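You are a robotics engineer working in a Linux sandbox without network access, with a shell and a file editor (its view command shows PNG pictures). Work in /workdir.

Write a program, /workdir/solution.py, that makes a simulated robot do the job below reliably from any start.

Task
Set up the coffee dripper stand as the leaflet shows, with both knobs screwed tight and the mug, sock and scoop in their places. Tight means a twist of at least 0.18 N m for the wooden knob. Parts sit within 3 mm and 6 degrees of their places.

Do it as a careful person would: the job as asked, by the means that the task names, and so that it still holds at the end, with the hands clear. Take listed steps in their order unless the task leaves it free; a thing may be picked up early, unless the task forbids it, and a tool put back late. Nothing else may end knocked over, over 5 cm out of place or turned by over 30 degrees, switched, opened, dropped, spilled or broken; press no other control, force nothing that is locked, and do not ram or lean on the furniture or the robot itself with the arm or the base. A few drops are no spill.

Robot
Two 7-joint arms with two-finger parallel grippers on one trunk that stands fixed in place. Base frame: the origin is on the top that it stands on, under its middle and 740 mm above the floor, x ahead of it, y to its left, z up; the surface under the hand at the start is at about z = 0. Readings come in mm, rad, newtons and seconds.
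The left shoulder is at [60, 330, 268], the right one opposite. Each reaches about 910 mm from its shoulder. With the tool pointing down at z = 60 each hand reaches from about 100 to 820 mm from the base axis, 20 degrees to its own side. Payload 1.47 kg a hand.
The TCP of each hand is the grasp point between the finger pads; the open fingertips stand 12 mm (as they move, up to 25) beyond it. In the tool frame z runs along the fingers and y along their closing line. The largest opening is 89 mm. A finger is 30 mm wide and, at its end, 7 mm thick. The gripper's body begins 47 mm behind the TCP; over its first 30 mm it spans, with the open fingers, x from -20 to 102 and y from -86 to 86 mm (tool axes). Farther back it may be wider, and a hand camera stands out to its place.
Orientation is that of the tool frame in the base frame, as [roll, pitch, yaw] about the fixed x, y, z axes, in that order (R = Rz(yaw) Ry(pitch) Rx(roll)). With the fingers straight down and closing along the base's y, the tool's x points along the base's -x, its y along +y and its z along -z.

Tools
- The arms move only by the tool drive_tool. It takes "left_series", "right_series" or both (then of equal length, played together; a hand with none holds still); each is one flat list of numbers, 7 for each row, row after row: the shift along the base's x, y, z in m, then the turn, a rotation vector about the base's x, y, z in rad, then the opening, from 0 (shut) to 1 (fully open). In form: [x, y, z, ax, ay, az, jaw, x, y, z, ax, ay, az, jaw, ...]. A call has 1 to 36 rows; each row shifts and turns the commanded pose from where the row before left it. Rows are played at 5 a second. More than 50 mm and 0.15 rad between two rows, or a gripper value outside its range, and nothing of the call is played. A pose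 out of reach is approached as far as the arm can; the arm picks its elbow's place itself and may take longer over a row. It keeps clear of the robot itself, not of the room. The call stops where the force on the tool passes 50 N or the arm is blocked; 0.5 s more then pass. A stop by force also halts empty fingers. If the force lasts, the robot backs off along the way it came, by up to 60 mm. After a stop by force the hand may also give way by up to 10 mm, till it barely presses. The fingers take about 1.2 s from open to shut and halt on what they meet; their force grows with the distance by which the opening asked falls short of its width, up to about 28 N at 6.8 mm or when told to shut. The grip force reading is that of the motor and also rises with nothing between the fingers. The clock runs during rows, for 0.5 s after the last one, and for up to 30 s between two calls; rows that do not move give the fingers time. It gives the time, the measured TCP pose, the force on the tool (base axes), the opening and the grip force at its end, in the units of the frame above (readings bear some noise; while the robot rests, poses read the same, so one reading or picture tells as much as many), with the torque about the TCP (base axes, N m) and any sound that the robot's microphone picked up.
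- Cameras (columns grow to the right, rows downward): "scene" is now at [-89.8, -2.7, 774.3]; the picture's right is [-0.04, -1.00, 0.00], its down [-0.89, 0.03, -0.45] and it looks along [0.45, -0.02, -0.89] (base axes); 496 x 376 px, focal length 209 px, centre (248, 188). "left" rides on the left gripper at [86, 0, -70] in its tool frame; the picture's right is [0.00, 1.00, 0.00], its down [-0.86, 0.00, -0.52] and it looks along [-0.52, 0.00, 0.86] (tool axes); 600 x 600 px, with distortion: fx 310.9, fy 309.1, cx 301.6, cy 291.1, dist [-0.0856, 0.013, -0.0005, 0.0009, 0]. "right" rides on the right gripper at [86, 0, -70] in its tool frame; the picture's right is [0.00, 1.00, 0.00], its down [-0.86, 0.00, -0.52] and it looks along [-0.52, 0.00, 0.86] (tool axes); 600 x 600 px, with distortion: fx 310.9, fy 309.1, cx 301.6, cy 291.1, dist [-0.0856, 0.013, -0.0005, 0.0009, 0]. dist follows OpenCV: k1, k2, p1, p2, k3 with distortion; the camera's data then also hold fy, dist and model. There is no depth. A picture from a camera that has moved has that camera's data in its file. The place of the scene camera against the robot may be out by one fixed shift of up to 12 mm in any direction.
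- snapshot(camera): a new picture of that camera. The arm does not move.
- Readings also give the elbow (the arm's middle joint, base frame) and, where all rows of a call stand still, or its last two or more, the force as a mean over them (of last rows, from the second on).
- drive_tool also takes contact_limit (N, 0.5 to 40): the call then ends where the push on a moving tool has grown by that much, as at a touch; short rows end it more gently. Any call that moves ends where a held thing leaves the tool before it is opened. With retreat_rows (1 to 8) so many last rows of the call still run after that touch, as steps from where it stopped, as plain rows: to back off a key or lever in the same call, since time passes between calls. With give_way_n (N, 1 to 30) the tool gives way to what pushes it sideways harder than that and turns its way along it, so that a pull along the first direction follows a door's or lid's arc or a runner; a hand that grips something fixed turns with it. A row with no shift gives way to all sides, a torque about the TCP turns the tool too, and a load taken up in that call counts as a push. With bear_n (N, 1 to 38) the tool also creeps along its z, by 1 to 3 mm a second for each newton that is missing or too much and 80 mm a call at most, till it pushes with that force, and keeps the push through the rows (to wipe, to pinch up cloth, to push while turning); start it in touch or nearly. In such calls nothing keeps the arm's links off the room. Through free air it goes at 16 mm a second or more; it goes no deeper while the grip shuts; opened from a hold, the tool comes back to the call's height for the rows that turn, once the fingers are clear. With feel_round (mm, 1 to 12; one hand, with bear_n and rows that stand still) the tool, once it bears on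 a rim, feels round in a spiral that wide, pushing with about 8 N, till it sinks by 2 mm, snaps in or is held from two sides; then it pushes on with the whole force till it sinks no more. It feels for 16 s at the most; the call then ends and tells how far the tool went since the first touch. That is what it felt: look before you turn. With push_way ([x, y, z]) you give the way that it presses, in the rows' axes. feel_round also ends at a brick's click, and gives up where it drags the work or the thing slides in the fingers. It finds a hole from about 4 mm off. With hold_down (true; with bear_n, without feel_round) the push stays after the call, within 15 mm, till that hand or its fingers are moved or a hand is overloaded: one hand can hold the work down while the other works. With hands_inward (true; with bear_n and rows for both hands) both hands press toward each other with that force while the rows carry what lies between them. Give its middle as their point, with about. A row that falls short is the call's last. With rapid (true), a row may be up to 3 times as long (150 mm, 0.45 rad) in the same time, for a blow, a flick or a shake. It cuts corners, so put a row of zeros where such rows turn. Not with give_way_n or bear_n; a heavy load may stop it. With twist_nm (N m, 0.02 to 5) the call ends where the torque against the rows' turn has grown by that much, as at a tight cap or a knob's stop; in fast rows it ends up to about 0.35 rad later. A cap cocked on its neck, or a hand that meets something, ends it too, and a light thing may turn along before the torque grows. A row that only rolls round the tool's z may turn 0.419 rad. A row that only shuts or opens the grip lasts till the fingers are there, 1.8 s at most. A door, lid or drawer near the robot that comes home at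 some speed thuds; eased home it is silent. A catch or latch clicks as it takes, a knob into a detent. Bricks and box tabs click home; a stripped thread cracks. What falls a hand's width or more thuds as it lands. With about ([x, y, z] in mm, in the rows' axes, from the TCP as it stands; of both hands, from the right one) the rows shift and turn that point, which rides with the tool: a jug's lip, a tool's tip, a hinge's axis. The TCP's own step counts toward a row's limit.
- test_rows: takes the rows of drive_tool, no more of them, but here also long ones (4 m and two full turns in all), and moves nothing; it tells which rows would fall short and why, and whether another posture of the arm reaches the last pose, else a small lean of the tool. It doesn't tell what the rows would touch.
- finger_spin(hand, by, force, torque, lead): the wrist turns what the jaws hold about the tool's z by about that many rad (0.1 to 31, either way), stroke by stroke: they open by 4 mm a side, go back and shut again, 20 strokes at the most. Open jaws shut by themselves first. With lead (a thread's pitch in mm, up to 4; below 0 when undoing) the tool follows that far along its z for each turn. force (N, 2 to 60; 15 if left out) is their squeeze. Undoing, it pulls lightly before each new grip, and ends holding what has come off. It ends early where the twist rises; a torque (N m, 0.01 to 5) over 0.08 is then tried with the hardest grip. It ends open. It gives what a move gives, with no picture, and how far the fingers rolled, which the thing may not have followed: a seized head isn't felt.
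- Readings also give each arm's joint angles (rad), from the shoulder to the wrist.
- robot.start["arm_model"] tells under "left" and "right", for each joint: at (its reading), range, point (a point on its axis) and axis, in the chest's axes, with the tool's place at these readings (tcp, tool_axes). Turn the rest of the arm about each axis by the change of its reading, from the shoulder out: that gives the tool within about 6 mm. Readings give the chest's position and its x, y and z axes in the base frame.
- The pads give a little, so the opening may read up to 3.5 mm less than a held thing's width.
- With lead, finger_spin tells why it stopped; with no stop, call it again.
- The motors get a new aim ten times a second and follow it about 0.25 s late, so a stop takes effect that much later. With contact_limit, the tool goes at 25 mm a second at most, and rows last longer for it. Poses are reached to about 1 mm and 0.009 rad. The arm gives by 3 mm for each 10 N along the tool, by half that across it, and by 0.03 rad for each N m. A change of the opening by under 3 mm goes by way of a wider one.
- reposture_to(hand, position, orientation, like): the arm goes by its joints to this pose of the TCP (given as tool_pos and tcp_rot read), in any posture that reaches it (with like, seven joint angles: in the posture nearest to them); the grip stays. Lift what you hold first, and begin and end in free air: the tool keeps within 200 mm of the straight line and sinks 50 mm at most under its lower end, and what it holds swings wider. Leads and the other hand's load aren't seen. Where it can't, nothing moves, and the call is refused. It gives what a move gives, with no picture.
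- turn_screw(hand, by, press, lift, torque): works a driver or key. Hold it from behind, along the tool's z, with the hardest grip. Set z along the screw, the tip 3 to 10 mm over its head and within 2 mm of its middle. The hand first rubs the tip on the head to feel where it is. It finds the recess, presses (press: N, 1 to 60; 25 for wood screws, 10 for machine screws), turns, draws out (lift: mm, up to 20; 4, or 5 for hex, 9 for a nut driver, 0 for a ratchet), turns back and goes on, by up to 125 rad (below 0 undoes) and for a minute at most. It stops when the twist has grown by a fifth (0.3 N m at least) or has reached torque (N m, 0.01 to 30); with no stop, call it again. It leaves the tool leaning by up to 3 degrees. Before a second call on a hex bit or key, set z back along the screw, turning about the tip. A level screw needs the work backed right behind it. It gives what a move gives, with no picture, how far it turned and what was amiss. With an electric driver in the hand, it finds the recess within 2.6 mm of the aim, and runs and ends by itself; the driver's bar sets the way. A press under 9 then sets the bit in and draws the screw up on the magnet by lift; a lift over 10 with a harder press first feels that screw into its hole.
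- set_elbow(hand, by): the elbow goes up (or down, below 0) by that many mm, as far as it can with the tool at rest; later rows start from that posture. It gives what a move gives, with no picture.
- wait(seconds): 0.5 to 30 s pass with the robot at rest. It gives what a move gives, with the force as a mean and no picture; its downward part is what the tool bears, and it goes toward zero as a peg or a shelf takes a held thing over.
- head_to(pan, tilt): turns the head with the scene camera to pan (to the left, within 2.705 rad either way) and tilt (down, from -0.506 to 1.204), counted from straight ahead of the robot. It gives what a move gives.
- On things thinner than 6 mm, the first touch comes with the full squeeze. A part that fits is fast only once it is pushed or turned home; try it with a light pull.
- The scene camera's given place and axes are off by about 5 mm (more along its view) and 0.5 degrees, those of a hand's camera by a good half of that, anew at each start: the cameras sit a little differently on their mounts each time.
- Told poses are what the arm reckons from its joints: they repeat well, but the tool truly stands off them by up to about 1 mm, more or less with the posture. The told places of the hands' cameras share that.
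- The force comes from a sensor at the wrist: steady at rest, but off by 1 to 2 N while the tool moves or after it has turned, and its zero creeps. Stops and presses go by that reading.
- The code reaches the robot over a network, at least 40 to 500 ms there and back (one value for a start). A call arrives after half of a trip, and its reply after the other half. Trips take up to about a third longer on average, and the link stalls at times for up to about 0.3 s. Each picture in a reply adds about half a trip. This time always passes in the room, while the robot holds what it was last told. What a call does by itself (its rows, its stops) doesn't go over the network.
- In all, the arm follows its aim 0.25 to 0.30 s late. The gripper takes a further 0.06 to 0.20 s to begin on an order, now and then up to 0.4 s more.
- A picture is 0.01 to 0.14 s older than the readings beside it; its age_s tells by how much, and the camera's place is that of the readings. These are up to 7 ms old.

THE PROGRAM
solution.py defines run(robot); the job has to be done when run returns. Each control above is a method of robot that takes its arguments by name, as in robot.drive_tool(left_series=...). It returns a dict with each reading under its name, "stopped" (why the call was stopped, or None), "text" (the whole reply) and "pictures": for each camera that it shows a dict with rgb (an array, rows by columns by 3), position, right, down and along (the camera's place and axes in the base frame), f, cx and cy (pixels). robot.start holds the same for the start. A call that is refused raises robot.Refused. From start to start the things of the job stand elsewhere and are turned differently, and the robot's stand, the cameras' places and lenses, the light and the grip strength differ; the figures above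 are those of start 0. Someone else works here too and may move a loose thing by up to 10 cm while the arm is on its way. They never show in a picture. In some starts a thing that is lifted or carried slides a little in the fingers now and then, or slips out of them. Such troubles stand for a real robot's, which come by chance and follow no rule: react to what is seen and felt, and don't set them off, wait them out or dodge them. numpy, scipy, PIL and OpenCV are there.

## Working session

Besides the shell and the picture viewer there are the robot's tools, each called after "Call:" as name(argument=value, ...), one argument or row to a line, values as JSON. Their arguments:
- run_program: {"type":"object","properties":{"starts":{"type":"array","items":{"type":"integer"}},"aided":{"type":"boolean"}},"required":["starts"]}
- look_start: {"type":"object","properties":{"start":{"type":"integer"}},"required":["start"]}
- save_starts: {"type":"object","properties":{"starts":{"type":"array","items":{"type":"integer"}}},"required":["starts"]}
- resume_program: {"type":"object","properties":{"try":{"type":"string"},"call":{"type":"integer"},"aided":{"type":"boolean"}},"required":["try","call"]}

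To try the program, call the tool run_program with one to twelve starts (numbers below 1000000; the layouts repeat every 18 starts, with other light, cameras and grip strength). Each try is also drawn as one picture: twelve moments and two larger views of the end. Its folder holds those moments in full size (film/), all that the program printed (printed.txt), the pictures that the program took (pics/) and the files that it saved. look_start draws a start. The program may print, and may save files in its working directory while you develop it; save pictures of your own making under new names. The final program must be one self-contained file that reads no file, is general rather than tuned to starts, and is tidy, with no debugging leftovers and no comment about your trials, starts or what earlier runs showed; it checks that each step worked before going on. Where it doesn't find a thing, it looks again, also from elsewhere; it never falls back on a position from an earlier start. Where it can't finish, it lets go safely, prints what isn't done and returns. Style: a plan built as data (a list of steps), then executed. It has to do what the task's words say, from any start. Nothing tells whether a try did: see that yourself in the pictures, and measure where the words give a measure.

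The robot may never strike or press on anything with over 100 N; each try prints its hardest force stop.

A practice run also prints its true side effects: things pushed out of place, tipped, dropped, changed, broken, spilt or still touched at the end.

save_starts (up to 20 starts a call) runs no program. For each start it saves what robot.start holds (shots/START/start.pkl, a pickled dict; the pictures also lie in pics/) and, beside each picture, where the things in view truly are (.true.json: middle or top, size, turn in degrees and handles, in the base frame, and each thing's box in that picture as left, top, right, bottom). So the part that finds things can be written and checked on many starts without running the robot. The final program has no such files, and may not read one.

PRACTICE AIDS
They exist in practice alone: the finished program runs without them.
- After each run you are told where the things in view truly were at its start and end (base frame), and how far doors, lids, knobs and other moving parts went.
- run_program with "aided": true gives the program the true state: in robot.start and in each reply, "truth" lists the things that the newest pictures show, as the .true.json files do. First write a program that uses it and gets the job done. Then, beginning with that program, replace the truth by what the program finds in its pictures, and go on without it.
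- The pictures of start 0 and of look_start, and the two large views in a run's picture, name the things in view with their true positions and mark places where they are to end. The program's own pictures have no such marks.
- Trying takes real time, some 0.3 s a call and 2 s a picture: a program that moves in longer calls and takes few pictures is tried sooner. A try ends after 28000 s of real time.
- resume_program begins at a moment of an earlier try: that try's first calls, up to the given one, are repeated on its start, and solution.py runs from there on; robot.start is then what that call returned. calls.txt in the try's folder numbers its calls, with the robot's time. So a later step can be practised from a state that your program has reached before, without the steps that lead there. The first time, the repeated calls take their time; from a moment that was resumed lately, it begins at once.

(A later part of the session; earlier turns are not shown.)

```bash
cd /workdir; cat src/70*.py src/80*.py
```

```text
# ------------------------------------------------------------------------------------- choosing how to carry a thing

APPROACH = 55.0
LIFTS = (25.0, 45.0, 70.0, 100.0, 130.0, 170.0)
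LEG_COST, USUAL_STRAIN, SHUNNED = 3.0, 1.0, 3.0
WIDEST_SWING = 100.0


@dataclass(eq=False)
class Place:
    """A pose in which a thing can be left, and how far it has to rise from there to be free of everything."""
    pose: np.ndarray
    final: bool = False
    cost: float = 0.0
    lift: float = None


@dataclass
class Stance:
    """An arm's postures at a place: drawn back along its fingers, at the grasp, and with the thing lifted."""
    strain: float
    backed: np.ndarray
    gripping: np.ndarray
    lifted: np.ndarray


@dataclass
class Leg:
    """One carry of a thing, by one hand in one grasp, with the cost of the whole way that it begins."""
    hand: str
    grasp: Grasp
    start: Place
    end: Place
    cost: float


class Planner:
    """Finds the fewest and easiest carries that bring a thing to one of its goals, by way of other places if need be.

    A key is a hand with a grasp. `shunned` lists (hand, tool pose) where something went wrong before.
    """

    def __init__(self, world, thing, shunned=()):
        self.world, self.thing, self.shunned, self.movers = world, thing, shunned, {}
        self.grasps = [grasp for grasp in thing.shape.grasps if self.suits(grasp)]
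        if thing.holder:
            width = world.opening[thing.holder]
            self.grasps.insert(0, Grasp(inverse(thing.in_tool), width, min(width + 18, FULL_OPENING)))
        self.keys = list(itertools.product(HANDS, self.grasps))
        self.key_costs = np.array([LEG_COST + grasp.cost for _, grasp in self.keys])

    def suits(self, grasp):
        """Whether the open hand gets round the thing itself."""
        balls = np.r_[finger_balls(grasp.opening), palm_balls(grasp.opening)]
        points = np.array([apply(grasp.pose @ shift(z=-back), balls[:, :3]) for back in (0, 12, 24)])
        return (self.thing.shape.distance(points) - balls[:, 3]).min() > 1

    def mover(self, hand, opening):
        if (hand, opening) not in self.movers:
            self.movers[hand, opening] = Mover(self.world, hand, opening, self.thing, seating=True, alone=True)
        return self.movers[hand, opening]

    def free_lift(self, pose):
        balls = self.thing.shape.balls
        room = self.mover("left", 0).room(np.array([apply(raised(pose, lift), balls[:, :3]) for lift in LIFTS]), balls[:, 3])
        return next((lift for lift, left in zip(LIFTS, room) if left > 8), LIFTS[1])

    def guesses(self, place):
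        """For each key at a place: what it costs the hand to get in there, and a guess at the arm's strain."""
        if place.lift is None:
            place.lift = self.free_lift(place.pose)
        tools, openings = np.array([place.pose @ grasp.pose for grasp in self.grasps]), np.array([g.opening for g in self.grasps])
        cost = np.zeros(len(tools))
        for opening in set(openings):
            rows, mover = openings == opening, self.mover("left", opening)
            room = np.min([mover.hand_room(poses) for poses in (
                tools[rows], tools[rows] @ shift(z=-APPROACH / 2), tools[rows] @ shift(z=-APPROACH),
                raised(tools[rows], place.lift / 2), raised(tools[rows], place.lift))], axis=0)
            cost[rows] = np.where(room >= 0, 0.8 * (mover.hand_room(raised(tools[rows], 6)) < 5), np.inf)
        costs = {hand: cost + place.cost for hand in HANDS}
        for hand, tool in self.shunned:
            costs[hand] += SHUNNED * (norm(tools[:, :3] - tool[:3], axis=1) @ (100, 0, 100, 1) < 45)
        reach = np.array([norm(tools[:, :3, 3] - 247 * tools[:, :3, 2] - SHOULDER[hand], axis=1) for hand in HANDS])
        strain = np.where((reach > 120) & (reach < 715), USUAL_STRAIN + ((reach - 470) / 300) ** 2, np.inf)
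        return np.ravel(list(costs.values())), strain.ravel()

    def stances(self, hand, grasp, place):
        """The ways in which an arm can work at a place, the most comfortable first."""
        tool, mover = place.pose @ grasp.pose, self.mover(hand, grasp.opening)
        candidates, strains = mover.ranked_postures(tool)
        for joints, strain in list(zip(candidates, strains))[:30:6]:
            ways = [follow(hand, joints, [end]) for end in (tool @ shift(z=-APPROACH), raised(tool, place.lift))]
            if all(way is not None and limit_margin(way).min() > 0.1 and np.abs(np.diff(way, axis=0)).max() < 0.17
                   and mover.arm_room(way).min() >= 0 for way in ways):
                ends = np.array([ways[0][-1], ways[1][-1]])
                cramped = np.maximum(12 - mover.arm_room(ends), 0).sum() / 12 + 4 * max(0.3 - limit_margin(ends).min(), 0)
                yield Stance(strain + cramped, ends[0], joints, ends[1])

    def first_leg(self, places):
        """The first carry of the best way from where the thing is to a final one of the places, or None."""
        places = [Place(self.thing.pose), *places]
        (squeezes, strains), checked = np.swapaxes([self.guesses(place) for place in places], 0, 1), set()
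        if self.thing.holder:
            squeezes[0] = 0
            strains[0] = [0 if hand == self.thing.holder and grasp is self.grasps[0] else np.inf for hand, grasp in self.keys]
            checked = {(0, key) for key in range(len(self.keys))}
        for _ in range(1500):
            cost, legs = cheapest_legs(squeezes + strains, self.key_costs, [place.final for place in places])
            if legs is None:
                break
            unchecked = [(row, key) for start, key, end in legs for row in (start, end) if (row, key) not in checked]
            if not unchecked:
                start, key, end = legs[0]
                return Leg(*self.keys[key], places[start], places[end], cost)
            row, key = unchecked[0]
            strains[row, key] = next((stance.strain for stance in self.stances(*self.keys[key], places[row])), np.inf)
            checked.add((row, key))
        return None

    def free_swing(self, hand, grasp, joints):
        """The postures through which a hand can swing the thing about its own axis, and the arc's ends in degrees."""
        (low, before), (high, after) = (self.mover(hand, grasp.opening).free_swing(joints, self.thing.pose[:3, 3], most)
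                                        for most in (-WIDEST_SWING, WIDEST_SWING))
        return before + after, low, high

    def turning_key(self, place):
        """The key that turns the thing in its place with the widest strokes and the least strain."""
        squeezes, strains = self.guesses(place)
        options = []
        for key in np.argsort(squeezes + strains + self.key_costs):
            hand, grasp = self.keys[key]
            if grasp.for_turning and np.isfinite(squeezes[key] + strains[key]) and len(options) < 24:
                for stance in itertools.islice(self.stances(hand, grasp, place), 1):
                    _, low, high = self.free_swing(hand, grasp, stance.gripping)
                    options.append((squeezes[key] + stance.strain + self.key_costs[key] + 200 / (high - low + 1), key))
        if not options:
            raise Trouble(f"no hand can get at the {self.thing.name} to turn it")
        return self.keys[min(options)[1]]

    def resting_places(self, final=False):
        """For each way in which the thing can lie and face, the two best free spots of the table."""
        world, shape, places = self.world, self.thing.shape, []
        spots = np.array([(x, y, 0.0) for x in range(-100, 700, 40) for y in range(-450, 600, 40)])
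        spots = spots[world.inside_table(spots) > 60]
        awkward = np.max([np.abs(norm(spots - SHOULDER[hand], axis=1) - 560) for hand in HANDS], axis=0)
        for rest, yaw in itertools.product(shape.rests, range(0, 360, 45)):
            pose = turn(2, yaw) @ shift(*-apply(rest, shape.centre)[:2]) @ rest
            points = spots[:, None] + apply(pose, shape.balls[:, :3])
            room = np.minimum(self.mover("left", 0).room(points, shape.balls[:, 3] + 20, floor=False) + 20,
                              world.inside_table(points).min(1) - 40)
            merit = np.where(room > 18, room - awkward / 8, -np.inf)
            for _ in range(2):
                if np.isfinite(merit.max()):
                    places.append(Place(shift(*spots[merit.argmax()]) @ pose, final))
                    merit[norm(spots - spots[merit.argmax()], axis=1) < 130] = -np.inf
        return places


def cheapest_legs(costs, key_costs, finals, most=3):
    """The cost and the list of (start row, key, end row) of the cheapest way from row 0 to a final row of the costs."""
    totals = np.r_[0.0, np.full(len(costs) - 1, np.inf)]
    ways, best = [[] for _ in costs], (np.inf, None)
    for _ in range(most):
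        picked = totals[:, None] + costs
        starts, placed = picked.argmin(0), picked.min(0) + key_costs + costs
        totals, keys = placed.min(1), placed.argmin(1)
        totals[0] = np.inf
        ways = [ways[starts[key]] + [(starts[key], key, row)] for row, key in enumerate(keys)]
        best = min([best] + [(totals[row], ways[row]) for row in np.flatnonzero(finals)], key=lambda entry: entry[0])
    return best


# ---------------------------------------------------------------------------------------------------------- the job

@dataclass
class Step:
    """One step of the leaflet: a part, its seat in the base's frame, and how deep it goes into or over its support."""
    title: str
    part: str
    seat: np.ndarray
    depth: float
    supports: tuple = ()
    press: float = 0.0
    twist: float = 0.0


POST_FOOT = BASE_HEIGHT - TENON
TOP_LEVEL = POST_FOOT + SHOULDER_HEIGHT + TOP_HEIGHT
STUD_LEFT = STUD_TIP - SHOULDER_HEIGHT - TOP_HEIGHT
PLAN = [
    Step("mug into the recess", "mug", shift(0, POST_Y, 18) @ turn(2, 241), 4),
    Step("left post into its socket", "post A", shift(-POST_X, POST_Y, POST_FOOT), TENON, press=15),
    Step("right post into its socket", "post B", shift(POST_X, POST_Y, POST_FOOT), TENON, press=15),
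    Step("top over the studs", "top", shift(0, POST_Y, TOP_LEVEL - TOP_HEIGHT), 22, ("post A", "post B")),
    Step("left knob screwed tight", "knob A", shift(-POST_X, POST_Y, TOP_LEVEL), STUD_LEFT, ("post A",), twist=0.25),
    Step("right knob screwed tight", "knob B", shift(POST_X, POST_Y, TOP_LEVEL), STUD_LEFT, ("post B",), twist=0.25),
    Step("sock into the top", "sock", shift(0, POST_Y, TOP_LEVEL), 80, ("top",)),
    Step("scoop into its hole", "scoop", shift(*SCOOP_HOLE, 4), 18),
]
SEATS = {step.part: step.seat for step in PLAN}


class Worker:
    """Carries out the steps."""

    def __init__(self, body, eyes):
        self.body, self.eyes, self.world = body, eyes, body.world
        self.avoided = []

    def goal(self, step):
        """Where the part belongs: its seat on the base, following its supports as they truly stand."""
        base = self.world["base"].pose
        if not step.supports:
            return base @ step.seat
        level = np.array([0, 0, TOP_LEVEL])
        due = np.array([SEATS[name][:3, 3] * (1, 1, 0) + level for name in step.supports])
        true = np.array([apply(self.world[name].seat @ inverse(SEATS[name]), point) for name, point in zip(step.supports, due)])
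        return base @ shift(*(true - due).mean(0)[:2]) @ step.seat @ turn(2, heading(true[-1] - true[0]))

    def next_leg(self, step):
        thing, goal = self.world[step.part], self.goal(step)
        twins = [turn(2, yaw) for yaw in range(0, 360, 30)] if thing.shape.spins else thing.shape.twins
        places = [Place(goal @ twin, on_base=True, final=True) for twin in twins]
        planner = Planner(self.world, thing, self.avoided)
        leg = planner.first_leg(places)
        if leg is None:
            if thing.shape is SCOOP:
                places += [Place(goal @ turn(2, yaw), on_base=True) for yaw in range(15, 360, 15)]
            leg = planner.first_leg(places + planner.resting_places())
        if leg is None:
            raise Trouble(f"no way was found to carry the {thing.name}")
        return leg

    def take_stance(self, thing, hand, grasp, place, posture):
        """Brings an arm to one of its postures at a place, with the other arm out of the way."""
        planner = Planner(self.world, thing)
        place.lift = planner.free_lift(place.pose)
        stance = planner.stance(hand, grasp, place)
        if stance is None:
            raise Trouble(f"the {hand} arm cannot work there with the {thing.name}")
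        needed = [stance.backed, stance.gripping, stance.lifted]
        self.body.reach(hand, getattr(stance, posture), needed)
        self.world.booked[hand] = needed

    def pick(self, thing, leg):
        body, hand, grasp = self.body, leg.hand, leg.grasp
        body.set_opening(hand, grasp.opening)
        self.take_stance(thing, hand, grasp, leg.start, "backed")
        self.world.booked[hand] = []
        if not self.eyes.confirm(thing, [self.eyes.picture(hand)]) or max(gap(thing.pose, leg.start.pose)) > 8:
            raise Trouble(f"the {thing.name} has moved")
        tool = thing.pose @ grasp.pose
        body.glide(hand, tool @ shift(z=-40))
        body.settle(hand, tool @ shift(z=-40), 0.5)
        if body.glide(hand, tool, contact_limit=4):
            body.glide(hand, self.world.tool[hand] @ shift(z=-1.5))
        if gap(self.world.tool[hand], tool)[0] < 4.5:
            body.set_opening(hand, 0)
        if abs(self.world.opening[hand] - grasp.width) > 4.5:
            self.avoided.append((hand, grasp))
            self.let_go(hand, grasp.opening)
            raise Trouble(f"the fingers did not close on the {thing.name} as they should")
        in_tool = inverse(self.world.tool[hand]) @ thing.pose
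        thing.holder, thing.seat = hand, None
        thing.in_tool = shift(y=-apply(in_tool, grasp.pose[:3, 3])[1]) @ in_tool
        body.glide(hand, raised(self.world.tool[hand], leg.start.lift), step=10)
        body.check_hold(hand)

    def let_go(self, hand, opening):
        load = self.world.load_of(hand)
        if load:
            load.holder = None
        self.body.set_opening(hand, opening)
        self.body.glide(hand, self.world.tool[hand] @ shift(z=-APPROACH), step=10)
        self.world.booked[hand] = []

    def place(self, step, leg):
        world, body, thing, hand = self.world, self.body, self.world[step.part], leg.hand
        twin = inverse(self.goal(step)) @ leg.end.pose
        self.take_stance(thing, hand, Grasp(inverse(thing.in_tool), leg.grasp.width, leg.grasp.opening, 0), leg.end, "lifted")
        landmarks = [world[name] for name in ("base", *step.supports)] if leg.end.on_base else []
        depth = step.depth if leg.end.on_base else 0
        meeting = apply(world[step.supports[0]].pose, (0, 0, STUD_TIP)) if step.twist and landmarks else (
            leg.end.pose[:3, 3] + Z * (0 if thing.shape is SOCK else depth))
        self.eyes.measure_load(thing, landmarks, meeting)
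        goal = self.goal(step) @ twin if leg.end.on_base else leg.end.pose
        tool = goal @ inverse(thing.in_tool)
        print("   correction", (difference(world.tool[hand], raised(tool, leg.end.lift)) * (1, 1, 1, 57, 57, 57)).round(2))
        body.glide(hand, raised(tool, leg.end.lift), raised(tool, depth + 4))
        body.settle(hand, raised(tool, depth + 4))
        stopped = body.glide(hand, raised(tool, -4), step=4, contact_limit=4)
        print("   touch", stopped, difference(tool, world.tool[hand])[:3].round(2), body.readings[hand + "_force"])
        if step.press and leg.end.final:
            body.play(hand, [np.zeros(6)] * 6, bear_n=step.press, push_way=[0, 0, -1])
            print("   pressed", difference(tool, world.tool[hand])[:3].round(2), body.readings["text"][-300:])
        if step.twist and leg.end.final:
            self.screw(hand, step)
        thing.holder = None
        thing.pose = goal @ (inverse(twin) if leg.end.final else np.eye(4))
        thing.seat = inverse(world["base"].pose) @ thing.pose if leg.end.on_base else None
        self.let_go(hand, leg.grasp.opening)

    def screw(self, hand, step):
        for _ in range(5):
            reply = self.body.call("finger_spin", hand=hand, by=20.0, force=15, torque=step.twist, lead=1.0)
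            print("   spin", reply["stopped"], reply[hand + "_tool_pos"], reply[hand + "_joint angles"], reply["text"])
            self.body.jaw[hand] = None
            if "twist" in reply["text"] or "torque" in (reply["stopped"] or ""):
                break

    def carry_out(self, step):
        thing = self.world[step.part]
        for _ in range(8):
            try:
                if not thing.holder:
                    self.eyes.inspect(thing)
                leg = self.next_leg(step)
                print("  leg", thing.name, leg.hand, "final" if leg.end.final else "via", self.body.readings["clock"])
                if not thing.holder:
                    self.pick(thing, leg)
                self.place(step, leg)
                if leg.end.final:
                    return True
            except Trouble as trouble:
                print(f"{step.title}: {trouble}")
                self.world.booked = {hand: [] for hand in HANDS}
        return False
```

```bash
cd /workdir; for f in data mock diag feas logged r_full r_screw viz; do echo "#### $f"; cat dev/$f.py; done; ls runs; ls runs/012* | head -40
```

```text
#### data
import sys,glob,json; sys.path.insert(0,'/workdir/dev')
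from viz import *
from lib import *
np.set_printoptions(precision=2,suppress=True,linewidth=170)
def truths(layout):
    T={}
    items=[t for c in ['scene','left','right'] for t in json.load(open(f'/workdir/shots/{layout}/pics/000_{c}.true.json'))['things']]
    for f in glob.glob('/workdir/runs/0[01][09]_start*/log.pkl'):
        if int(f.split('start')[1].split('/')[0])%18==layout and f.split('/')[3][:3] in('009','010'):
            for l in pickle.load(open(f,'rb')): items+=l['truth'] or []
    for t in items: T[(t['name'],round(t['centre'][0]/8),round(t['centre'][1]/8))]=t
    out=[]
    for t in T.values():
        if not any(o['name']==t['name'] and norm(np.subtract(o['centre'],t['centre']))<5 for o in out): out.append(t)
    return out
if __name__=='__main__':
    A={l:truths(l) for l in range(18)}
    pickle.dump(A,open('/workdir/dev/truth.pkl','wb'))
    for l in A: print(l,len(A[l]),[(t['name'],t['centre'],t['yaw']) for t in A[l] if t['name'] in('leaflet','clay beaker','scoop block')])
TRUTH=pickle.load(open('/workdir/dev/truth.pkl','rb'))
class FakeRobot:
    def __init__(s,st): s.start=st
def world_at(state,w=None):
    w=w or World(); Body(FakeRobot(state),w); return w
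def mounts(): return {c:np.zeros(6) for c in ('scene','left','right')}
def views_of(run,sel=None,M=None):
    M=M or mounts(); out=[]
    for i,l in enumerate(load(run)):
        if sel and not sel(i,l): continue
        out.append(View(l['cam'],l['pic'],world_at(l['state']),M[l['cam']]))
    return out
PANS=sorted([f.split('/')[3] for f in glob.glob('/workdir/runs/009_*/log.pkl')+glob.glob('/workdir/runs/010_*/log.pkl')])
def layout(r): return int(r.split('start')[1])%18
NAMES={'dripper base':BASE,'dripper post':POST,'dripper top':TOP,'enamel mug':MUG,'cotton coffee sock':SOCK,'coffee scoop':SCOOP,'wooden knob':KNOB,'scoop block':BLOCK,'leaflet':LEAFLET,'clay beaker':BEAKER}
def true_poses(t):
    """candidate poses for a truth entry"""
    s=NAMES[t['name']]; c=np.array(t['centre']); yaw=t['yaw']; tilt=t['tilt']
    if s is POST and tilt>45: Rs=[turn(2,yaw)@turn(0,-90)]
    elif s is SCOOP and tilt>45: Rs=[turn(2,yaw)@turn(0,tilt)]
    elif s is SOCK and tilt>45:
        Rs=[turn(2,yaw-heading(r[:3,0]))@r for r in s.rests[:2]]
    else: Rs=[turn(2,yaw)]
    cen=s.centre if s is not LEAFLET else np.array([0,0,133.])
    return [make_pose(c-R[:3,:3]@cen,R[:3,:3]) for R in Rs]
def true_world(truth,table=None):
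    w=World(); w.table=table
    for t in truth:
        s=NAMES[t['name']]; th=next((x for x in w.things if x.shape is s and x.pose is None),None)
        if th: th.pose=true_poses(t)[0]
    return w
def overlay(w,v,things,size=400,zoom=None,at=None,reach=3):
    pts=[];
    for th in things:
        l,o,c=outline(w,v,th); pts.append(v.project(apply(v.pose_of(th),l)))
    allp=np.concatenate(pts)
    if not len(allp): return np.zeros((size,size,3),np.uint8)
    lo,hi=allp.min(0)-10,allp.max(0)+10; c=(lo+hi)/2 if at is None else v.project(np.array(at,float)); k=zoom or size/max(hi-lo)
    A=np.array([[k,0,size/2-k*c[0]],[0,k,size/2-k*c[1]]])
    g=np.clip(v.rgb*min(3,110/np.median(v.rgb)),0,255).astype(np.uint8)
    im=cv2.warpAffine(g,A,(size,size),flags=cv2.INTER_CUBIC)
    for p in allp: cv2.circle(im,tuple(((A@np.r_[p,1])*16).astype(int)),12,(0,255,0),-1,cv2.LINE_AA,4)
    return im
def logged_world(l):
    w=World(); w.table=l.get('table')
    for t in w.things:
        if 'things' in l: t.pose,t.holder,t.in_tool,t.seat=l['things'][t.name]
    return world_at(l['state'],w)
def logged_views(L,idx,M=None,table=None):
    M=M or mounts(); out=[]
    for i in idx:
        w=logged_world(L[i])
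        if table is not None: w.table=table
        out.append(View(L[i]['cam'],L[i]['pic'],w,M[L[i]['cam']]))
    return out
class Mock:
    class Refused(Exception): pass
    def __init__(s,state,verbose=False):
        s.q={h:np.array(state[h+'_joint angles']) for h in HANDS}; s.o={h:state[h+'_opening'] for h in HANDS}; s.v=verbose; s.hops=[]; s.clock=0.; s.width={h:0. for h in HANDS}
        s.start=s.reply()
    def reply(s):
        r={'stopped':None,'text':'','clock':s.clock}
        for h in HANDS:
            P=tool_pose(h,s.q[h]); r[h+'_tool_pos']=P[:3,3].tolist(); r[h+'_tcp_rot']=roll_pitch_yaw(P); r[h+'_joint angles']=s.q[h].tolist(); r[h+'_opening']=s.o[h]; r[h+'_force']=[0,0,0]; r[h+'_torque']=[0,0,0]
        return r
    def reposture_to(s,hand,position,orientation,like):
        if s.v: print('   hop',hand,s.q[hand],'->',np.array(like),np.round(position))
        s.hops.append((hand,s.q[hand],np.array(like),s.q[OTHER[hand]])); s.clock+=1.2+np.abs(s.q[hand]-like).max(); s.q[hand]=np.array(like); return s.reply()
    def drive_tool(s,**k):
        for h in HANDS:
            if h+'_series' in k:
                rows=np.reshape(k[h+'_series'],(-1,7)); P=tool_pose(h,s.q[h]); Ps=[]
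                for r in rows: P=make_pose(P[:3,3]+r[:3]*1000,Rotation.from_rotvec(r[3:6]).as_matrix()@P[:3,:3]); Ps.append(P)
                q=follow(h,s.q[h],Ps+[P])
                assert q is not None,'cannot follow'
                s.q[h]=q[-1]; s.o[h]=max(rows[-1,6]*FULL_OPENING,s.width[h]); s.clock+=.2*len(rows)+.8
        return s.reply()
    def head_to(s,**k): return s.reply()
def draw(w,eye,at,size=520,f=520,extra=()):
    """painter's render of the belief"""
    eye=np.array(eye,float); z=unit(np.array(at,float)-eye); x=unit(np.cross(z,Z if abs(z[2])<.98 else X)); y=np.cross(z,x)
    def pr(P): d=P-eye; return np.c_[d@x,d@y]/np.maximum(d@z,1)[:,None]*f+size/2
    im=np.full((size,size,3),235,np.uint8); items=[]
    col={'red wood':(170,80,30),'light wood':(215,170,110),'brass':(220,200,0),'clay':(160,90,80),'cloth':(225,215,170),'blue':(40,80,200),'paper':(250,250,220)}
    cv2.fillPoly(im,[pr(apply(w.table,square(1,0)*np.r_[TABLE_HALF,0])).astype(np.int32)],(150,150,150))
    for t in w.located(): items+=[(apply(t.pose,s.corners),col[c]) for s,c in zip(t.shape.solids,t.shape.colours)]
    for P,s in robot_bodies(w,'x'): items.append((apply(P,s.corners),(250,250,255) if np.allclose(P,np.eye(4)) else (70,70,80)))
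    items+=list(extra)
    for P,c in sorted(items,key=lambda i:-norm(i[0].mean(0)-eye)):
        if ((P-eye)@z).min()<20: continue
        h=cv2.convexHull(pr(P).astype(np.int32)); cv2.fillPoly(im,[h],c); cv2.polylines(im,[h],True,(0,0,0),1)
    return im
#### mock
from data import *
import lib,time,sys,os,traceback,warnings; warnings.simplefilter('ignore')
TAB=pickle.load(open('/workdir/dev/tables.pkl','rb'))
def setup(lay,run=None,verbose=False):
    r=run or [p for p in PANS if layout(p)==lay][0]; L=load(r)
    w=true_world(TRUTH[lay],TAB[r])
    EXTRA={12:{'leaflet':(-133,404,84)},14:{'leaflet':(-339,182,146)},15:{'leaflet':(-249,14,136),'block':(0,396,135),'knob B':(98,438,0)},5:{'beaker':(-12,-142,0)}}
    for n,p in EXTRA.get(lay,{}).items(): w[n].pose=on_table(*p)
    s=w['sock']
    if tilt_of(s.pose)<10 and w['beaker'].pose is None and s.pose[2,3]>85: w['beaker'].pose=on_table(*s.pose[:2,3])
    if tilt_of(s.pose)>45:
        V=views_of(r,lambda i,l:i in(1,2,5,6)); ev=Evidence(w,V,s); t=[t for t in TRUTH[lay] if NAMES[t['name']] is SOCK][0]
        P=[raised(p,-apply(p,SOCK.corners)[:,2].min()) for p in true_poses(t)]; s.pose=P[np.argmax(ev.score(np.array(P)))]
    for t in w.located():
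        if t.shape is not LEAFLET and not(t.shape is SOCK): t.pose=raised(t.pose,-apply(t.pose,t.shape.corners)[:,2].min())
    if w.table[:3,1]@w['leaflet'].pose[:3,1]<0: w.table=w.table@turn(2,180)
    m=Mock(L[0]['state'],verbose); body=Body(m,w); eyes=Eyes(body)
    class V:
        def __init__(s,h): s.eye=(w.tool[h]@CAMERA_IN_TOOL)[:3,3]; s.camera=h; m.pics.append((h,s.eye))
    m.pics=[]; eyes.picture=V; eyes.confirm=lambda t,v:True; eyes.choose=lambda *a:True
    lib.fit=lambda w,v,s,*a,**k:{t:(1,100) for t in s}
    wk=Worker(body,eyes); op=wk.pick
    def pick(t,leg):
        m.width[leg.hand]=leg.grasp.width
        try: op(t,leg)
        finally: pass
    wk.pick=pick; lg=wk.let_go
    def let_go(h,o): m.width[h]=0; lg(h,o)
    wk.let_go=let_go; wk.screw=lambda *a:None
    m.ims=[]
    if os.environ.get('DBG'):
        def init(self,*a):
            Exception.__init__(self,*a)
            if len(m.ims)<2:
                sys.stderr.write(str(a)+' '+' > '.join(f.name for f in traceback.extract_stack()[1:-1])+'\n'); c=w['base'].centre; m.ims+=[draw(w,c+(0,0,1300),c,400,400),draw(w,c+(900,-300,600),c,400,400)]
                pickle.dump((w,m.q),open(f'/tmp/fail{lay}.pkl','wb'))
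        Trouble.__init__=init
    return w,m,body,eyes,wk
if __name__=='__main__':
    import io,contextlib; IM=[]
    for lay in map(int,sys.argv[1:]):
        w,m,body,eyes,wk=setup(lay); t0=time.time(); out=[]
        missing=[t.name for t in w.things if t.pose is None]
        try: eyes.calibrate()
        except Trouble as e: out.append('CAL '+str(e))
        for st in PLAN:
            b=io.StringIO(); t=time.time(); n=len(m.hops)
            if w[st.part].pose is None: continue
            with contextlib.redirect_stdout(b): ok=wk.carry_out(st)
            ls=b.getvalue().split('\n'); legs=''.join(l.split()[-3][0] for l in ls if l.startswith('  leg')); tr=sorted({l.split(': ',1)[1] for l in ls if l.startswith(st.title)})
            out.append(f"{st.part}:{legs}/{len(m.hops)-n}h/{time.time()-t:.0f}s"+('' if ok else ' FAIL')+(str(tr) if tr else ''))
            if not ok and st.part not in('sock','scoop'): break
        print(lay,missing or '',' '.join(out),'| sim %.0f cpu %.0f'%(m.clock,time.time()-t0),flush=True); IM+=m.ims
    if IM: tile(IM,4)
#### diag
from mock import *
def at_step(lay,k):
    w,m,body,eyes,wk=setup(lay)
    for st in PLAN[:k]: w[st.part].seat=st.seat; w[st.part].pose=w['base'].pose@st.seat
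    return w,m,body,eyes,wk
def diag(lay,k):
    w,m,body,eyes,wk=at_step(lay,k); st=PLAN[k]; t=w[st.part]; P=Planner(w,t); print('--',lay,t.name,t.centre.round(),'base',w['base'].centre.round(),heading(w['base'].pose[:3,0]).round(),'grasps',len(P.grasps),'of',len(t.shape.grasps))
    for name,pl in [("src",Place(t.pose))]+[("goal",Place(wk.goal(st)@tw)) for tw in t.shape.twins[:1]]:
        g=sum(P.guesses(pl)); s=''
        for i,(h,gr) in enumerate(P.keys):
            if i==len(P.grasps): s+=' | '
            if not np.isfinite(g[i]): s+='.'
            else: x=P.stance(h,gr,pl); s+='x' if x is None else str(min(9,int(x.strain)))
        print(name.ljust(5),s,pl.lift)
    c=w['base'].centre; return [draw(w,c+(0,0,1000),c,400,400)]
if __name__=='__main__':
    ims=[]
    for a in sys.argv[1:]: ims+=diag(*map(int,a.split(',')))
    tile(ims,4)
#### feas
from diag import *
_c=lib.cheapest_legs; last=[None]
def spy(costs,kc,finals,**k):
    r=_c(costs,kc,finals,**k); last[0]=r and (len(r),sum(costs[s,key]+costs[e,key]+kc[key] for s,key,e in r)-3*len(r)); return r
lib.cheapest_legs=spy
for lay in map(int,sys.argv[1:]):
    out=[]
    for k,st in enumerate(PLAN):
        w,m,body,eyes,wk=at_step(lay,k) if k==0 else (w,m,body,eyes,wk)
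        if w[st.part].pose is None: out.append(st.part+':-'); continue
        t=time.time()
        try: leg=wk.next_leg(st); r='%s%d(%.0f)'%(leg.hand[0],*last[0])
        except Trouble: r='NONE'
        out.append('%s:%s%s'%(st.part,r,' %.0fs'%(time.time()-t) if time.time()-t>3 else ''))
        w[st.part].seat=st.seat; w[st.part].pose=w['base'].pose@st.seat
    print(lay,'  '.join(out),flush=True)
#### logged
import pickle, time, traceback, sys
np.set_printoptions(precision=2, suppress=True, linewidth=170)
LOG, BELIEF, CALLS = [], {}, [0]
def belief(body):
    w = body.world
    return dict(table=w.table, mounts={k: v.copy() for k, v in EYES[0].mounts.items()} if EYES else None, jaw=dict(body.jaw),
                things={t.name: (t.pose, t.holder, t.in_tool, t.seat) for t in w.things})
EYES = []
_eyes_init = Eyes.__init__
def _init(self, body): _eyes_init(self, body); EYES[:] = [self]
Eyes.__init__ = _init
_call = Body.call
def _counted(self, control, **arguments):
    f, names = sys._getframe(1), []
    while f and len(names) < 12: names.append(f.f_code.co_name); f = f.f_back
    BELIEF[CALLS[0]] = dict(belief(self), next=(control, arguments), stack=names, state={k: v for k, v in self.readings.items() if k not in ("pictures", "arm_model", "truth")})
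    CALLS[0] += 1
    reply = _call(self, control, **arguments)
    for line in reply["text"].split("\n"):
        if any(word in line for word in ("leant", "sound", "heard", "thud", "left the")): print("   !!", CALLS[0], control, line[:150])
    if control == "snapshot":
        camera = arguments["camera"]
        pic = dict(reply["pictures"][camera]); pic["rgb"] = cv2.imencode(".png", np.asarray(pic["rgb"]))[1]
        LOG.append(dict(BELIEF[CALLS[0] - 1], call=CALLS[0], cam=camera, pic=pic, truth=reply.get("truth"), tag=''))
    return reply
Body.call = _counted
def save_log(): pickle.dump(LOG, open('log.pkl', 'wb')); pickle.dump(BELIEF, open('belief.pkl', 'wb'))
def show(w):
    print('  ', '; '.join('%s %s' % (t.name, None if t.pose is None else '%s %.0f %.0f' % (t.centre.round(), heading(t.pose[:3, 0]), tilt_of(t.pose))) for t in w.things))
def restore(robot, b, call=0):
    w = World(); w.table = b['table']; CALLS[0] = call
    for t in w.things: t.pose, t.holder, t.in_tool, t.seat = b['things'][t.name]
    robot.start = {**b['state'], **robot.start}
    body = Body(robot, w); eyes = Eyes(body); eyes.mounts.update(b['mounts'])
    body.jaw = b.get('jaw') or {h: 0.0 if w.load_of(h) else w.opening[h] / FULL_OPENING for h in HANDS}
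    return w, body, eyes
#### r_full
def run(robot):
    w = World(); body = Body(robot, w); eyes = Eyes(body); t0 = time.process_time()
    def stamp(s): print('##', s, 'clock %.0f cpu %.0f pics %d' % (body.readings['clock'], time.process_time() - t0, len(LOG)))
    try:
        views = eyes.find_room(); stamp('room')
        eyes.survey(views); stamp('survey')
        eyes.calibrate(); stamp('cal'); show(w)
        wk = Worker(body, eyes)
        for st in PLAN:
            ok = wk.carry_out(st); stamp(st.title + ' ' + str(ok))
            if not ok: break
    except Exception:
        traceback.print_exc()
    save_log()
#### r_screw
def run(robot):
    B = pickle.load(open('/workdir/runs/013_start6/belief.pkl', 'rb'))
    w, body, eyes = restore(robot, B[max(B)], 252); hand = 'right'; w['knob A'].holder = None
    def rd(tag, st=None):
        r = body.readings
        print(tag, np.array(r[hand + '_tool_pos']), 'yaw %.2f' % r[hand + '_tcp_rot'][2], 'F', r[hand + '_force'], 'T', r[hand + '_torque'], 'o', r[hand + '_opening'], 'STOP' if st else '', end=' ')
        t = body.call('snapshot', camera='left')['truth']
        print(*['%s %s %.0f' % (x['name'][-4:], np.int_(x['centre']), x['yaw']) for x in t if ('knob' in x['name'] and x['centre'][2] > 100) or 'base' in x['name'] or 'top' in x['name']])
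    try:
        def roll(a, rate=0.4, **o):
            n = int(abs(a) / rate) + 1
            return body.play(hand, [np.r_[0, 0, 0, 0, 0, -a / n]] * n + [np.zeros(6)], **o)
        body.glide(hand, raised(w.tool[hand], 4.5)); roll(-0.8); rd('open'); body.set_opening(hand, 0); rd('shut')
        for k in range(9):
            st = roll(0.07, 0.03, twist_nm=0.2); rd('turn%d' % k, st)
            if body.readings[hand + '_torque'][2] < -0.45: break
        body.set_opening(hand, 38); rd('open')
        body.set_opening(hand, 0); body.play(hand, [np.zeros(6)] * 5, bear_n=10); rd('press')
        for k in range(6):
            st = roll(0.07, 0.03, twist_nm=0.2, bear_n=10); rd('turn%d' % k, st)
            if body.readings[hand + '_torque'][2] < -0.4: break
        body.set_opening(hand, 38); rd('open')
        body.set_opening(hand, 0)
        for k in range(8):
            st = roll(-0.07, 0.03, twist_nm=0.3); rd('undo%d' % k, st)
    except Exception:
        traceback.print_exc()
    save_log()
#### viz
import numpy as np,cv2,pickle
def project(pic,P):
    d=np.asarray(P,float)-pic['position']; z=d@pic['along']; x=d@pic['right']/z; y=d@pic['down']/z
    r2=x*x+y*y
    if 'dist' in pic:
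        k1,k2,p1,p2,k3=pic['dist']; k=1+r2*(k1+r2*(k2+r2*k3))
        x,y=x*k+2*p1*x*y+p2*(r2+2*x*x),y*k+p1*(r2+2*y*y)+2*p2*x*y
    uv=np.stack([pic['f']*x+pic['cx'],pic.get('fy',pic['f'])*y+pic['cy']],-1)
    uv[(z<=1)|(r2>4)]=-1e4
    return uv
def ortho(pic,o,ex,ey,xr,yr,s,grid=0,col=(0,255,255)):
    xs=np.arange(xr[0],xr[1],1/s); ys=np.arange(yr[1],yr[0],-1/s)
    X,Y=np.meshgrid(xs,ys); P=np.array(o,float)+X[...,None]*np.array(ex)+Y[...,None]*np.array(ey)
    uv=project(pic,P).astype(np.float32)
    im=cv2.remap(pic['rgb'],uv[...,0],uv[...,1],cv2.INTER_CUBIC)
    if grid:
        ov=im.copy()
        for x in np.arange(np.ceil(xr[0]/grid)*grid,xr[1],grid):
            c=int(round((x-xr[0])*s)); cv2.line(ov,(c,0),(c,im.shape[0]),col,1)
        for y in np.arange(np.ceil(yr[0]/grid)*grid,yr[1],grid):
            c=int(round((yr[1]-y)*s)); cv2.line(ov,(0,c),(im.shape[1],c),col,1)
        im=cv2.addWeighted(im,.72,ov,.28,0)
        for x in np.arange(np.ceil(xr[0]/grid)*grid,xr[1],grid):
            cv2.putText(im,'%d'%x,(int((x-xr[0])*s)+1,10),0,.33,(255,255,0))
        for y in np.arange(np.ceil(yr[0]/grid)*grid,yr[1],grid):
            cv2.putText(im,'%d'%y,(0,int((yr[1]-y)*s)-1),0,.33,(255,255,0))
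    return im
def tile(ims,cols,out='/workdir/pics/m.png'):
    h=max(i.shape[0] for i in ims);w=max(i.shape[1] for i in ims);rows=(len(ims)+cols-1)//cols
    M=np.zeros((rows*h,cols*w,3),np.uint8)
    for k,i in enumerate(ims): M[k//cols*h:k//cols*h+i.shape[0],k%cols*w:k%cols*w+i.shape[1]]=i
    cv2.imwrite(out,M[...,::-1])
def load(r):
    L=pickle.load(open(f'/workdir/runs/{r}/log.pkl','rb'))
    for l in L:
        if np.ndim(l['pic']['rgb'])<3: l['pic']['rgb']=cv2.imdecode(l['pic']['rgb'],cv2.IMREAD_COLOR)
    return L
def beliefs(r): return pickle.load(open(f'/workdir/runs/{r}/belief.pkl','rb'))
002_start0
003_start0
004_start0
005_start18
006_start18
007_start11
008_start11
009_start36
009_start37
009_start38
009_start39
009_start40
009_start41
009_start42
009_start43
009_start44
009_start45
009_start46
009_start47
010_start48
010_start49
010_start50
010_start51
010_start52
010_start53
010_start68
010_start69
011_start0
011_start15
011_start5
012_start6
012_start8
013_start6
014_start6
runs/012_start6:
calls.txt
film
film.png
log.pkl
pics
printed.txt
solution.py

runs/012_start8:
calls.txt
film
film.png
log.pkl
pics
printed.txt
solution.py
```

```bash
cd /workdir; cat runs/012_start6/printed.txt | cut -c1-260 | head -120; echo; cat runs/014_start6/printed.txt | cut -c1-220 | head -60
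```

```text
## room clock 11 cpu 8 pics 7
## survey clock 28 cpu 41 pics 10
## cal clock 83 cpu 47 pics 16
   leaflet (array([360.3, 563.2, 131.8]), np.float64(36.2), np.float64(0.0))
   base (array([334. ,  91.6,  11.7]), np.float64(41.1), np.float64(0.1))
   top (array([604.8, 350.6,   7. ]), np.float64(41.1), np.float64(0.0))
   post A (array([287.2, -95.4,  10.2]), np.float64(-32.5), np.float64(90.0))
   post B (array([ 202.2, -113.4,   10.1]), np.float64(79.5), np.float64(90.0))
   mug (array([ 204.7, -220.8,   33. ]), np.float64(-143.9), np.float64(0.0))
   beaker (array([  66.3, -102.9,   46. ]), np.float64(0.4), np.float64(0.0))
   sock (array([78. , 41.6, 16.5]), np.float64(-39.9), np.float64(72.7))
   block (array([684.6, 286.2,  13. ]), np.float64(44.7), np.float64(0.0))
   scoop (array([754.9, 323.2,  12.4]), np.float64(-131.3), np.float64(85.4))
   knob A (array([281. , 209.6,  12.2]), np.float64(-5.0), np.float64(0.0))
   knob B (array([537.4,  70.5,  12.4]), np.float64(-4.9), np.float64(0.0))
  leg mug left final 88.5
   support {'mug': (0.81, 480), 'base': (0.78, 952)}
   correction [-1.25  2.26 -2.28 -0.11 -0.57  2.75]
   touch stopped in row 4 (left hand): the force on the tool changed by as much as was asked; the commanded pose now lies on the row's line, as far along as the tool got [0.05 0.24 0.68] [-0.3, 0.3, 1.0]
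## mug into the recess True clock 126 cpu 52 pics 21
  leg post A left final 129.8
   support {'post A': (0.92, 580), 'base': (0.63, 513)}
   correction [-0.07 -0.62 -1.34 -0.43 -0.47  0.52]
   touch stopped in row 6 (left hand): the force on the tool changed by as much as was asked; the commanded pose now lies on the row's line, as far along as the tool got [-0.43 -0.18 -0.06] [-0.2, 0.4, 0.7]
   pressed [-0.43 -0.98 -0.46] int angles: [-0.567, 0.264, 0.813, 2.485, 1.129, 1.127, 1.407]
right_elbow: [174.0, -357.0, 542.1]
left joints allow a turn about the tool's z of: [2.618, -3.142]
chest position: [-0.0, -0.1, 268.1]
chest axes: [[1.0, 0.0, 0.0001], [0.0, 1.0, 0.0], [-0.0001, 0.0, 1.0]]
head pan, tilt: [2.201, 1.201]
## left post into its socket True clock 188 cpu 57 pics 26
  leg post B left final 191.3
   support {'post B': (0.9, 536), 'base': (0.68, 455)}
   correction [-0.33  1.61 -1.16 -0.28  0.27 -1.23]
   touch stopped in row 6 (left hand): the force on the tool changed by as much as was asked; the commanded pose now lies on the row's line, as far along as the tool got [ 0.73 -0.81  1.36] [0.8, -1.1, 0.9]
   pressed [ 0.83 -0.61  1.26] gles: [1.037, 0.278, -0.632, 2.428, 1.77, 1.185, 1.407]
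right_elbow: [148.0, -242.0, 538.1]
left joints allow a turn about the tool's z of: [1.396, -6.109]
chest position: [-0.0, -0.1, 268.1]
chest axes: [[1.0, 0.0, 0.0002], [0.0, 1.0, 0.0001], [-0.0002, -0.0001, 1.0]]
head pan, tilt: [2.201, 1.201]
## right post into its socket True clock 247 cpu 63 pics 31
  leg top left final 250.3
top over the studs: the fingers did not close on the top as they should
  leg top left final 270.9
   support {'top': (0.71, 621), 'base': (0.99, 464), 'post A': (0.94, 241), 'post B': (0.96, 160)}
   correction [ 1.18 -3.58 -0.93 -0.12 -0.12 -2.13]
   touch stopped in row 8 (left hand): the force on the tool changed by as much as was asked; the commanded pose now lies on the row's line, as far along as the tool got [0.22 0.18 0.53] [0.3, 0.3, -1.0]
## top over the studs True clock 335 cpu 88 pics 39
  leg knob A right final 339.2
   support {'knob A': (0.95, 57), 'base': (0.95, 128), 'post A': (0.94, 254)}
   correction [-0.93 -0.3  -0.99  0.37 -0.77  1.14]
   touch stopped in row 4 (right hand): the force on the tool changed by as much as was asked; the commanded pose now lies on the row's line, as far along as the tool got [-0.37  0.4   6.19] [0.3, 0.6, 0.4]
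   spin None [277.0, 50.2, 255.0] [0.84, -0.126, 0.208, 2.098, 0.017, 1.166, 0.843] clock: 465.4
left_tool_pos: [405.3, 51.1, 309.1]
left_tcp_rot: [2.084, 0.649, -1.372]
left_force: [0.2, 0.1, 0.7]
left_mean force: [0.14, 0.02, 0.74]
left_torque: [-0.03, -0.11, 0.03]
left_opening: 35.5
left_gripper_force: 0.1
left_joint angles: [0.284, 0.93, 0.391, 0.745, 0.386, 2.524, -0.082]
left_elbow: [307.8, 237.1, 404.1]
right_tool_pos: [277.0, 50.2, 255.0]
right_tcp_rot: [3.136, -0.007, 0.196]
right_force: [0.0, 0.7, 0.2]
right_mean force: [0.15, 0.83, 0.09]
right_torque: [-0.1, 0.01, 0.0]
right_opening: 41.5
right_gripper_force: 0.0
right_joint angles: [0.84, -0.126, 0.208, 2.098, 0.017, 1.166, 0.843]
right_elbow: [61.1, -311.8, 565.1]
chest position: [-0.0, -0.1, 268.1]
chest axes: [[1.0, 0.0, 0.0], [0.0, 1.0, 0.0], [0.0, 0.0, 1.0]]
head pan, tilt: [2.201, 1.201]
fingers rolled: 12.968
strokes: 8
   spin the twist at the wrist rose to the torque asked for [276.2, 53.8, 255.0] [0.602, -0.122, 0.443, 2.084, 0.037, 1.173, 0.92] clock: 530.4
left_tool_pos: [405.3, 51.1, 309.1]
left_tcp_rot: [2.084, 0.649, -1.372]
left_force: [0.2, 0.1, 0.7]
left_mean force: [0.25, 0.08, 0.64]
left_torque: [-0.01, -0.11, 0.03]
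left_opening: 35.5
left_gripper_force: 0.1
left_joint angles: [0.284, 0.93, 0.391, 0.745, 0.386, 2.524, -0.082]
left_elbow: [307.8, 237.1, 404.1]
right_tool_pos: [276.2, 53.8, 255.0]
right_tcp_rot: [3.128, -0.012, 0.108]
right_force: [0.1, 0.5, -0.2]
right_mean force: [-0.08, 0.64, -0.19]
right_torque: [-0.07, 0.03, 0.01]
right_opening: 88.8
right_gripper_force: 0.0
right_joint angles: [0.602, -0.122, 0.443, 2.084, 0.037, 1.173, 0.92]
right_elbow: [57.0, -304.9, 565.0]
chest position: [-0.0, -0.1, 268.1]
chest axes: [[1.0, 0.0, 0.0], [0.0, 1.0, 0.0], [0.0, 0.0, 1.0]]
head pan, tilt: [2.201, 1.201]
fingers rolled: 3.979
strokes: 5
stopped: the twist at the wrist rose to the torque asked for
## left knob screwed tight True clock 534 cpu 108 pics 44
  leg knob B left final 537.6
   support {'knob B': (0.8, 76), 'base': (1.0, 332), 'post B': (0.89, 292)}
   correction [-1.46 -0.14 -0.28 -0.09 -0.21 -0.51]
   touch stopped in row 4 (left hand): the force on the tool changed by as much as was asked; the commanded pose now lies on the row's line, as far along as the tool got [ 0.76 -0.36  5.58] [0.1, -0.1, 0.1]
   spin the twist at the wrist rose to the torque asked for [381.5, 142.4, 260.6] [0.686, -0.358, -0.134, 2.302, -0.059, 1.187, -2.096] clock: 622.0
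left_tool_pos: [381.5, 142.4, 260.6]
left_tcp_rot: [-3.14, 0.01, -2.677]
left_force: [1.7, -3.1, -0.1]
left_mean force: [1.57, -2.66, -0.03]
left_torque: [0.22, 0.15, 0.3]
left_opening: 88.3
left_gripper_force: 0.1
left_joint angles: [0.686, -0.358, -0.134, 2.302, -0.059, 1.187, -2.096]
left_elbow: [23.2, 370.0, 561.0]
right_tool_pos: [267.6, 100.5, 309.9]
right_tcp_rot: [2.087, 0.66, 2.121]
right_force: [-1.1, 1.6, -0.9]

open [277.2  50.4 250.7] yaw 0.97 F [0.2, -0.2, 0.0] T [0.03, 0.01, -0.01] o 38.4  base [335  92  11] 42  top [332  96 214] 42 knob [281  51 233] 40
shut [277.2  50.7 251.1] yaw 0.97 F [0.4, -0.1, 0.2] T [0.02, 0.01, -0.01] o 26.9  base [335  92  11] 42  top [330  98 214] 42 knob [279  53 234] 40
turn0 [276.9  50.7 251.1] yaw 0.93 F [0.2, 0.1, 0.3] T [-0.03, -0.03, 0.02] o 26.9 STOP base [335  92  11] 42  top [330  97 214] 41 knob [278  53 234] 37
turn1 [276.9  50.8 251.1] yaw 0.91 F [0.3, -0.2, -0.2] T [0.02, -0.01, 0.06] o 26.9 STOP base [335  92  11] 42  top [331  97 214] 41 knob [278  53 234] 36
turn2 [276.9  50.8 251.1] yaw 0.88 F [0.8, 0.1, -0.1] T [-0.03, 0.06, 0.05] o 26.9 STOP base [335  92  11] 42  top [331  97 214] 41 knob [278  53 234] 34
turn3 [276.7  50.9 251.1] yaw 0.86 F [0.1, 0.0, 0.1] T [-0.03, -0.03, 0.03] o 26.9 STOP base [335  92  11] 42  top [330  97 214] 41 knob [278  53 234] 33
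turn4 [276.7  51.  251.1] yaw 0.83 F [0.3, 0.0, 0.1] T [0.0, 0.01, 0.08] o 26.9 STOP base [335  92  11] 42  top [331  97 214] 41 knob [278  53 234] 32
turn5 [276.7  51.  251. ] yaw 0.82 F [0.7, 0.2, 0.1] T [-0.04, 0.01, 0.05] o 26.9 STOP base [335  92  11] 42  top [331  97 214] 41 knob [278  53 234] 31
turn6 [276.6  51.3 251. ] yaw 0.80 F [0.3, -0.5, 0.3] T [-0.03, 0.01, 0.09] o 26.9 STOP base [335  92  11] 42  top [331  97 214] 41 knob [278  53 234] 30
turn7 [276.6  51.4 251. ] yaw 0.78 F [0.1, -0.1, 0.1] T [-0.03, -0.01, 0.09] o 26.9 STOP base [335  92  11] 42  top [331  97 214] 41 knob [278  53 234] 29
turn8 [276.5  51.5 251. ] yaw 0.77 F [0.5, 0.1, 0.2] T [0.01, -0.01, 0.09] o 26.9 STOP base [335  92  11] 41  top [331  97 214] 41 knob [278  53 234] 29
open [276.4  51.5 251. ] yaw 0.77 F [0.2, -0.2, 0.1] T [0.03, 0.02, 0.0] o 37.9  base [335  92  11] 41  top [331  96 214] 42 knob [280  51 233] 30
press [276.6  51.7 251.1] yaw 0.77 F [-3.4, -3.3, 8.8] T [-0.01, 0.05, 0.02] o 27.1  base [335  92  11] 41  top [330  98 214] 42 knob [278  54 234] 30
turn0 [276.1  51.9 251.3] yaw 0.75 F [-0.2, -0.6, 0.9] T [-0.01, -0.05, 0.06] o 27.1 STOP base [335  92  11] 41  top [330  98 214] 41 knob [278  54 234] 29
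turn1 [275.5  52.6 251. ] yaw 0.73 F [0.2, -0.8, 1.0] T [0.02, 0.04, 0.04] o 27.1 STOP base [335  92  11] 41  top [330  98 214] 41 knob [277  54 234] 29
turn2 [275.1  53.4 250.6] yaw 0.72 F [-0.2, 0.1, 0.3] T [0.07, 0.04, 0.04] o 27.1 STOP base [335  92  11] 41  top [329  99 214] 41 knob [277  55 234] 29
turn3 [275.7  53.8 250.2] yaw 0.66 F [-0.2, -0.8, 0.4] T [-0.02, 0.01, 0.12] o 27.6 STOP base [335  92  11] 41  top [330  98 214] 40 knob [277  55 234] 28
turn4 [276.   54.4 249.4] yaw 0.60 F [-3.6, -3.9, 11.0] T [-0.13, 0.03, 0.18] o 27.6  base [335  92  11] 41  top [330  98 214] 40 knob [277  55 234] 28
turn5 [275.8  55.3 248.8] yaw 0.53 F [-0.7, -1.6, 9.6] T [-0.13, 0.01, 0.18] o 28.1  base [335  92  11] 41  top [330  98 214] 40 knob [277  55 234] 27
open [275.8  55.2 248.8] yaw 0.54 F [0.0, 0.0, 0.2] T [0.0, -0.01, 0.0] o 37.9  base [335  92  11] 41  top [331  97 214] 42 knob [280  52 233] 30
undo0 [275.9  54.2 248.9] yaw 0.58 F [-1.3, -2.0, 7.8] T [-0.05, 0.05, -0.09] o 28.1  base [335  92  11] 41  top [326 102 214] 45 knob [277  55 234] 32
undo1 [275.9  54.6 248.5] yaw 0.66 F [-1.1, -1.5, 7.2] T [-0.04, -0.01, -0.07] o 27.6  base [335  92  11] 41  top [326 102 214] 45 knob [276  55 234] 32
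undo2 [276.1  55.  248. ] yaw 0.73 F [-0.7, -1.1, 7.1] T [-0.04, -0.04, -0.04] o 27.6  base [335  92  11] 41  top [326 102 214] 45 knob [276  55 234] 32
undo3 [276.3  54.9 247.8] yaw 0.80 F [0.2, -1.2, 5.3] T [0.01, 0.01, -0.1] o 27.1  base [335  92  11] 41  top [326 102 214] 45 knob [276  55 234] 32
undo4 [276.9  54.4 247.7] yaw 0.87 F [0.1, -1.3, 5.2] T [-0.02, 0.06, -0.12] o 26.9  base [335  92  11] 41  top [326 102 214] 45 knob [277  54 234] 33
undo5 [276.6  54.6 247.5] yaw 0.93 F [-0.3, -1.9, 6.0] T [-0.08, -0.01, -0.17] o 27.1  base [335  92  11] 41  top [325 102 214] 46 knob [276  54 234] 34
undo6 [276.9  53.9 247.5] yaw 0.96 F [0.0, -1.9, 6.0] T [-0.06, 0.03, -0.29] o 27.1  base [335  93  11] 41  top [325 102 214] 46 knob [277  54 234] 36
undo7 [276.8  54.1 247.5] yaw 0.97 F [0.5, -1.9, 5.9] T [-0.03, 0.09, -0.23] o 27.1  base [335  93  11] 41  top [325 102 214] 46 knob [277  54 234] 36
```

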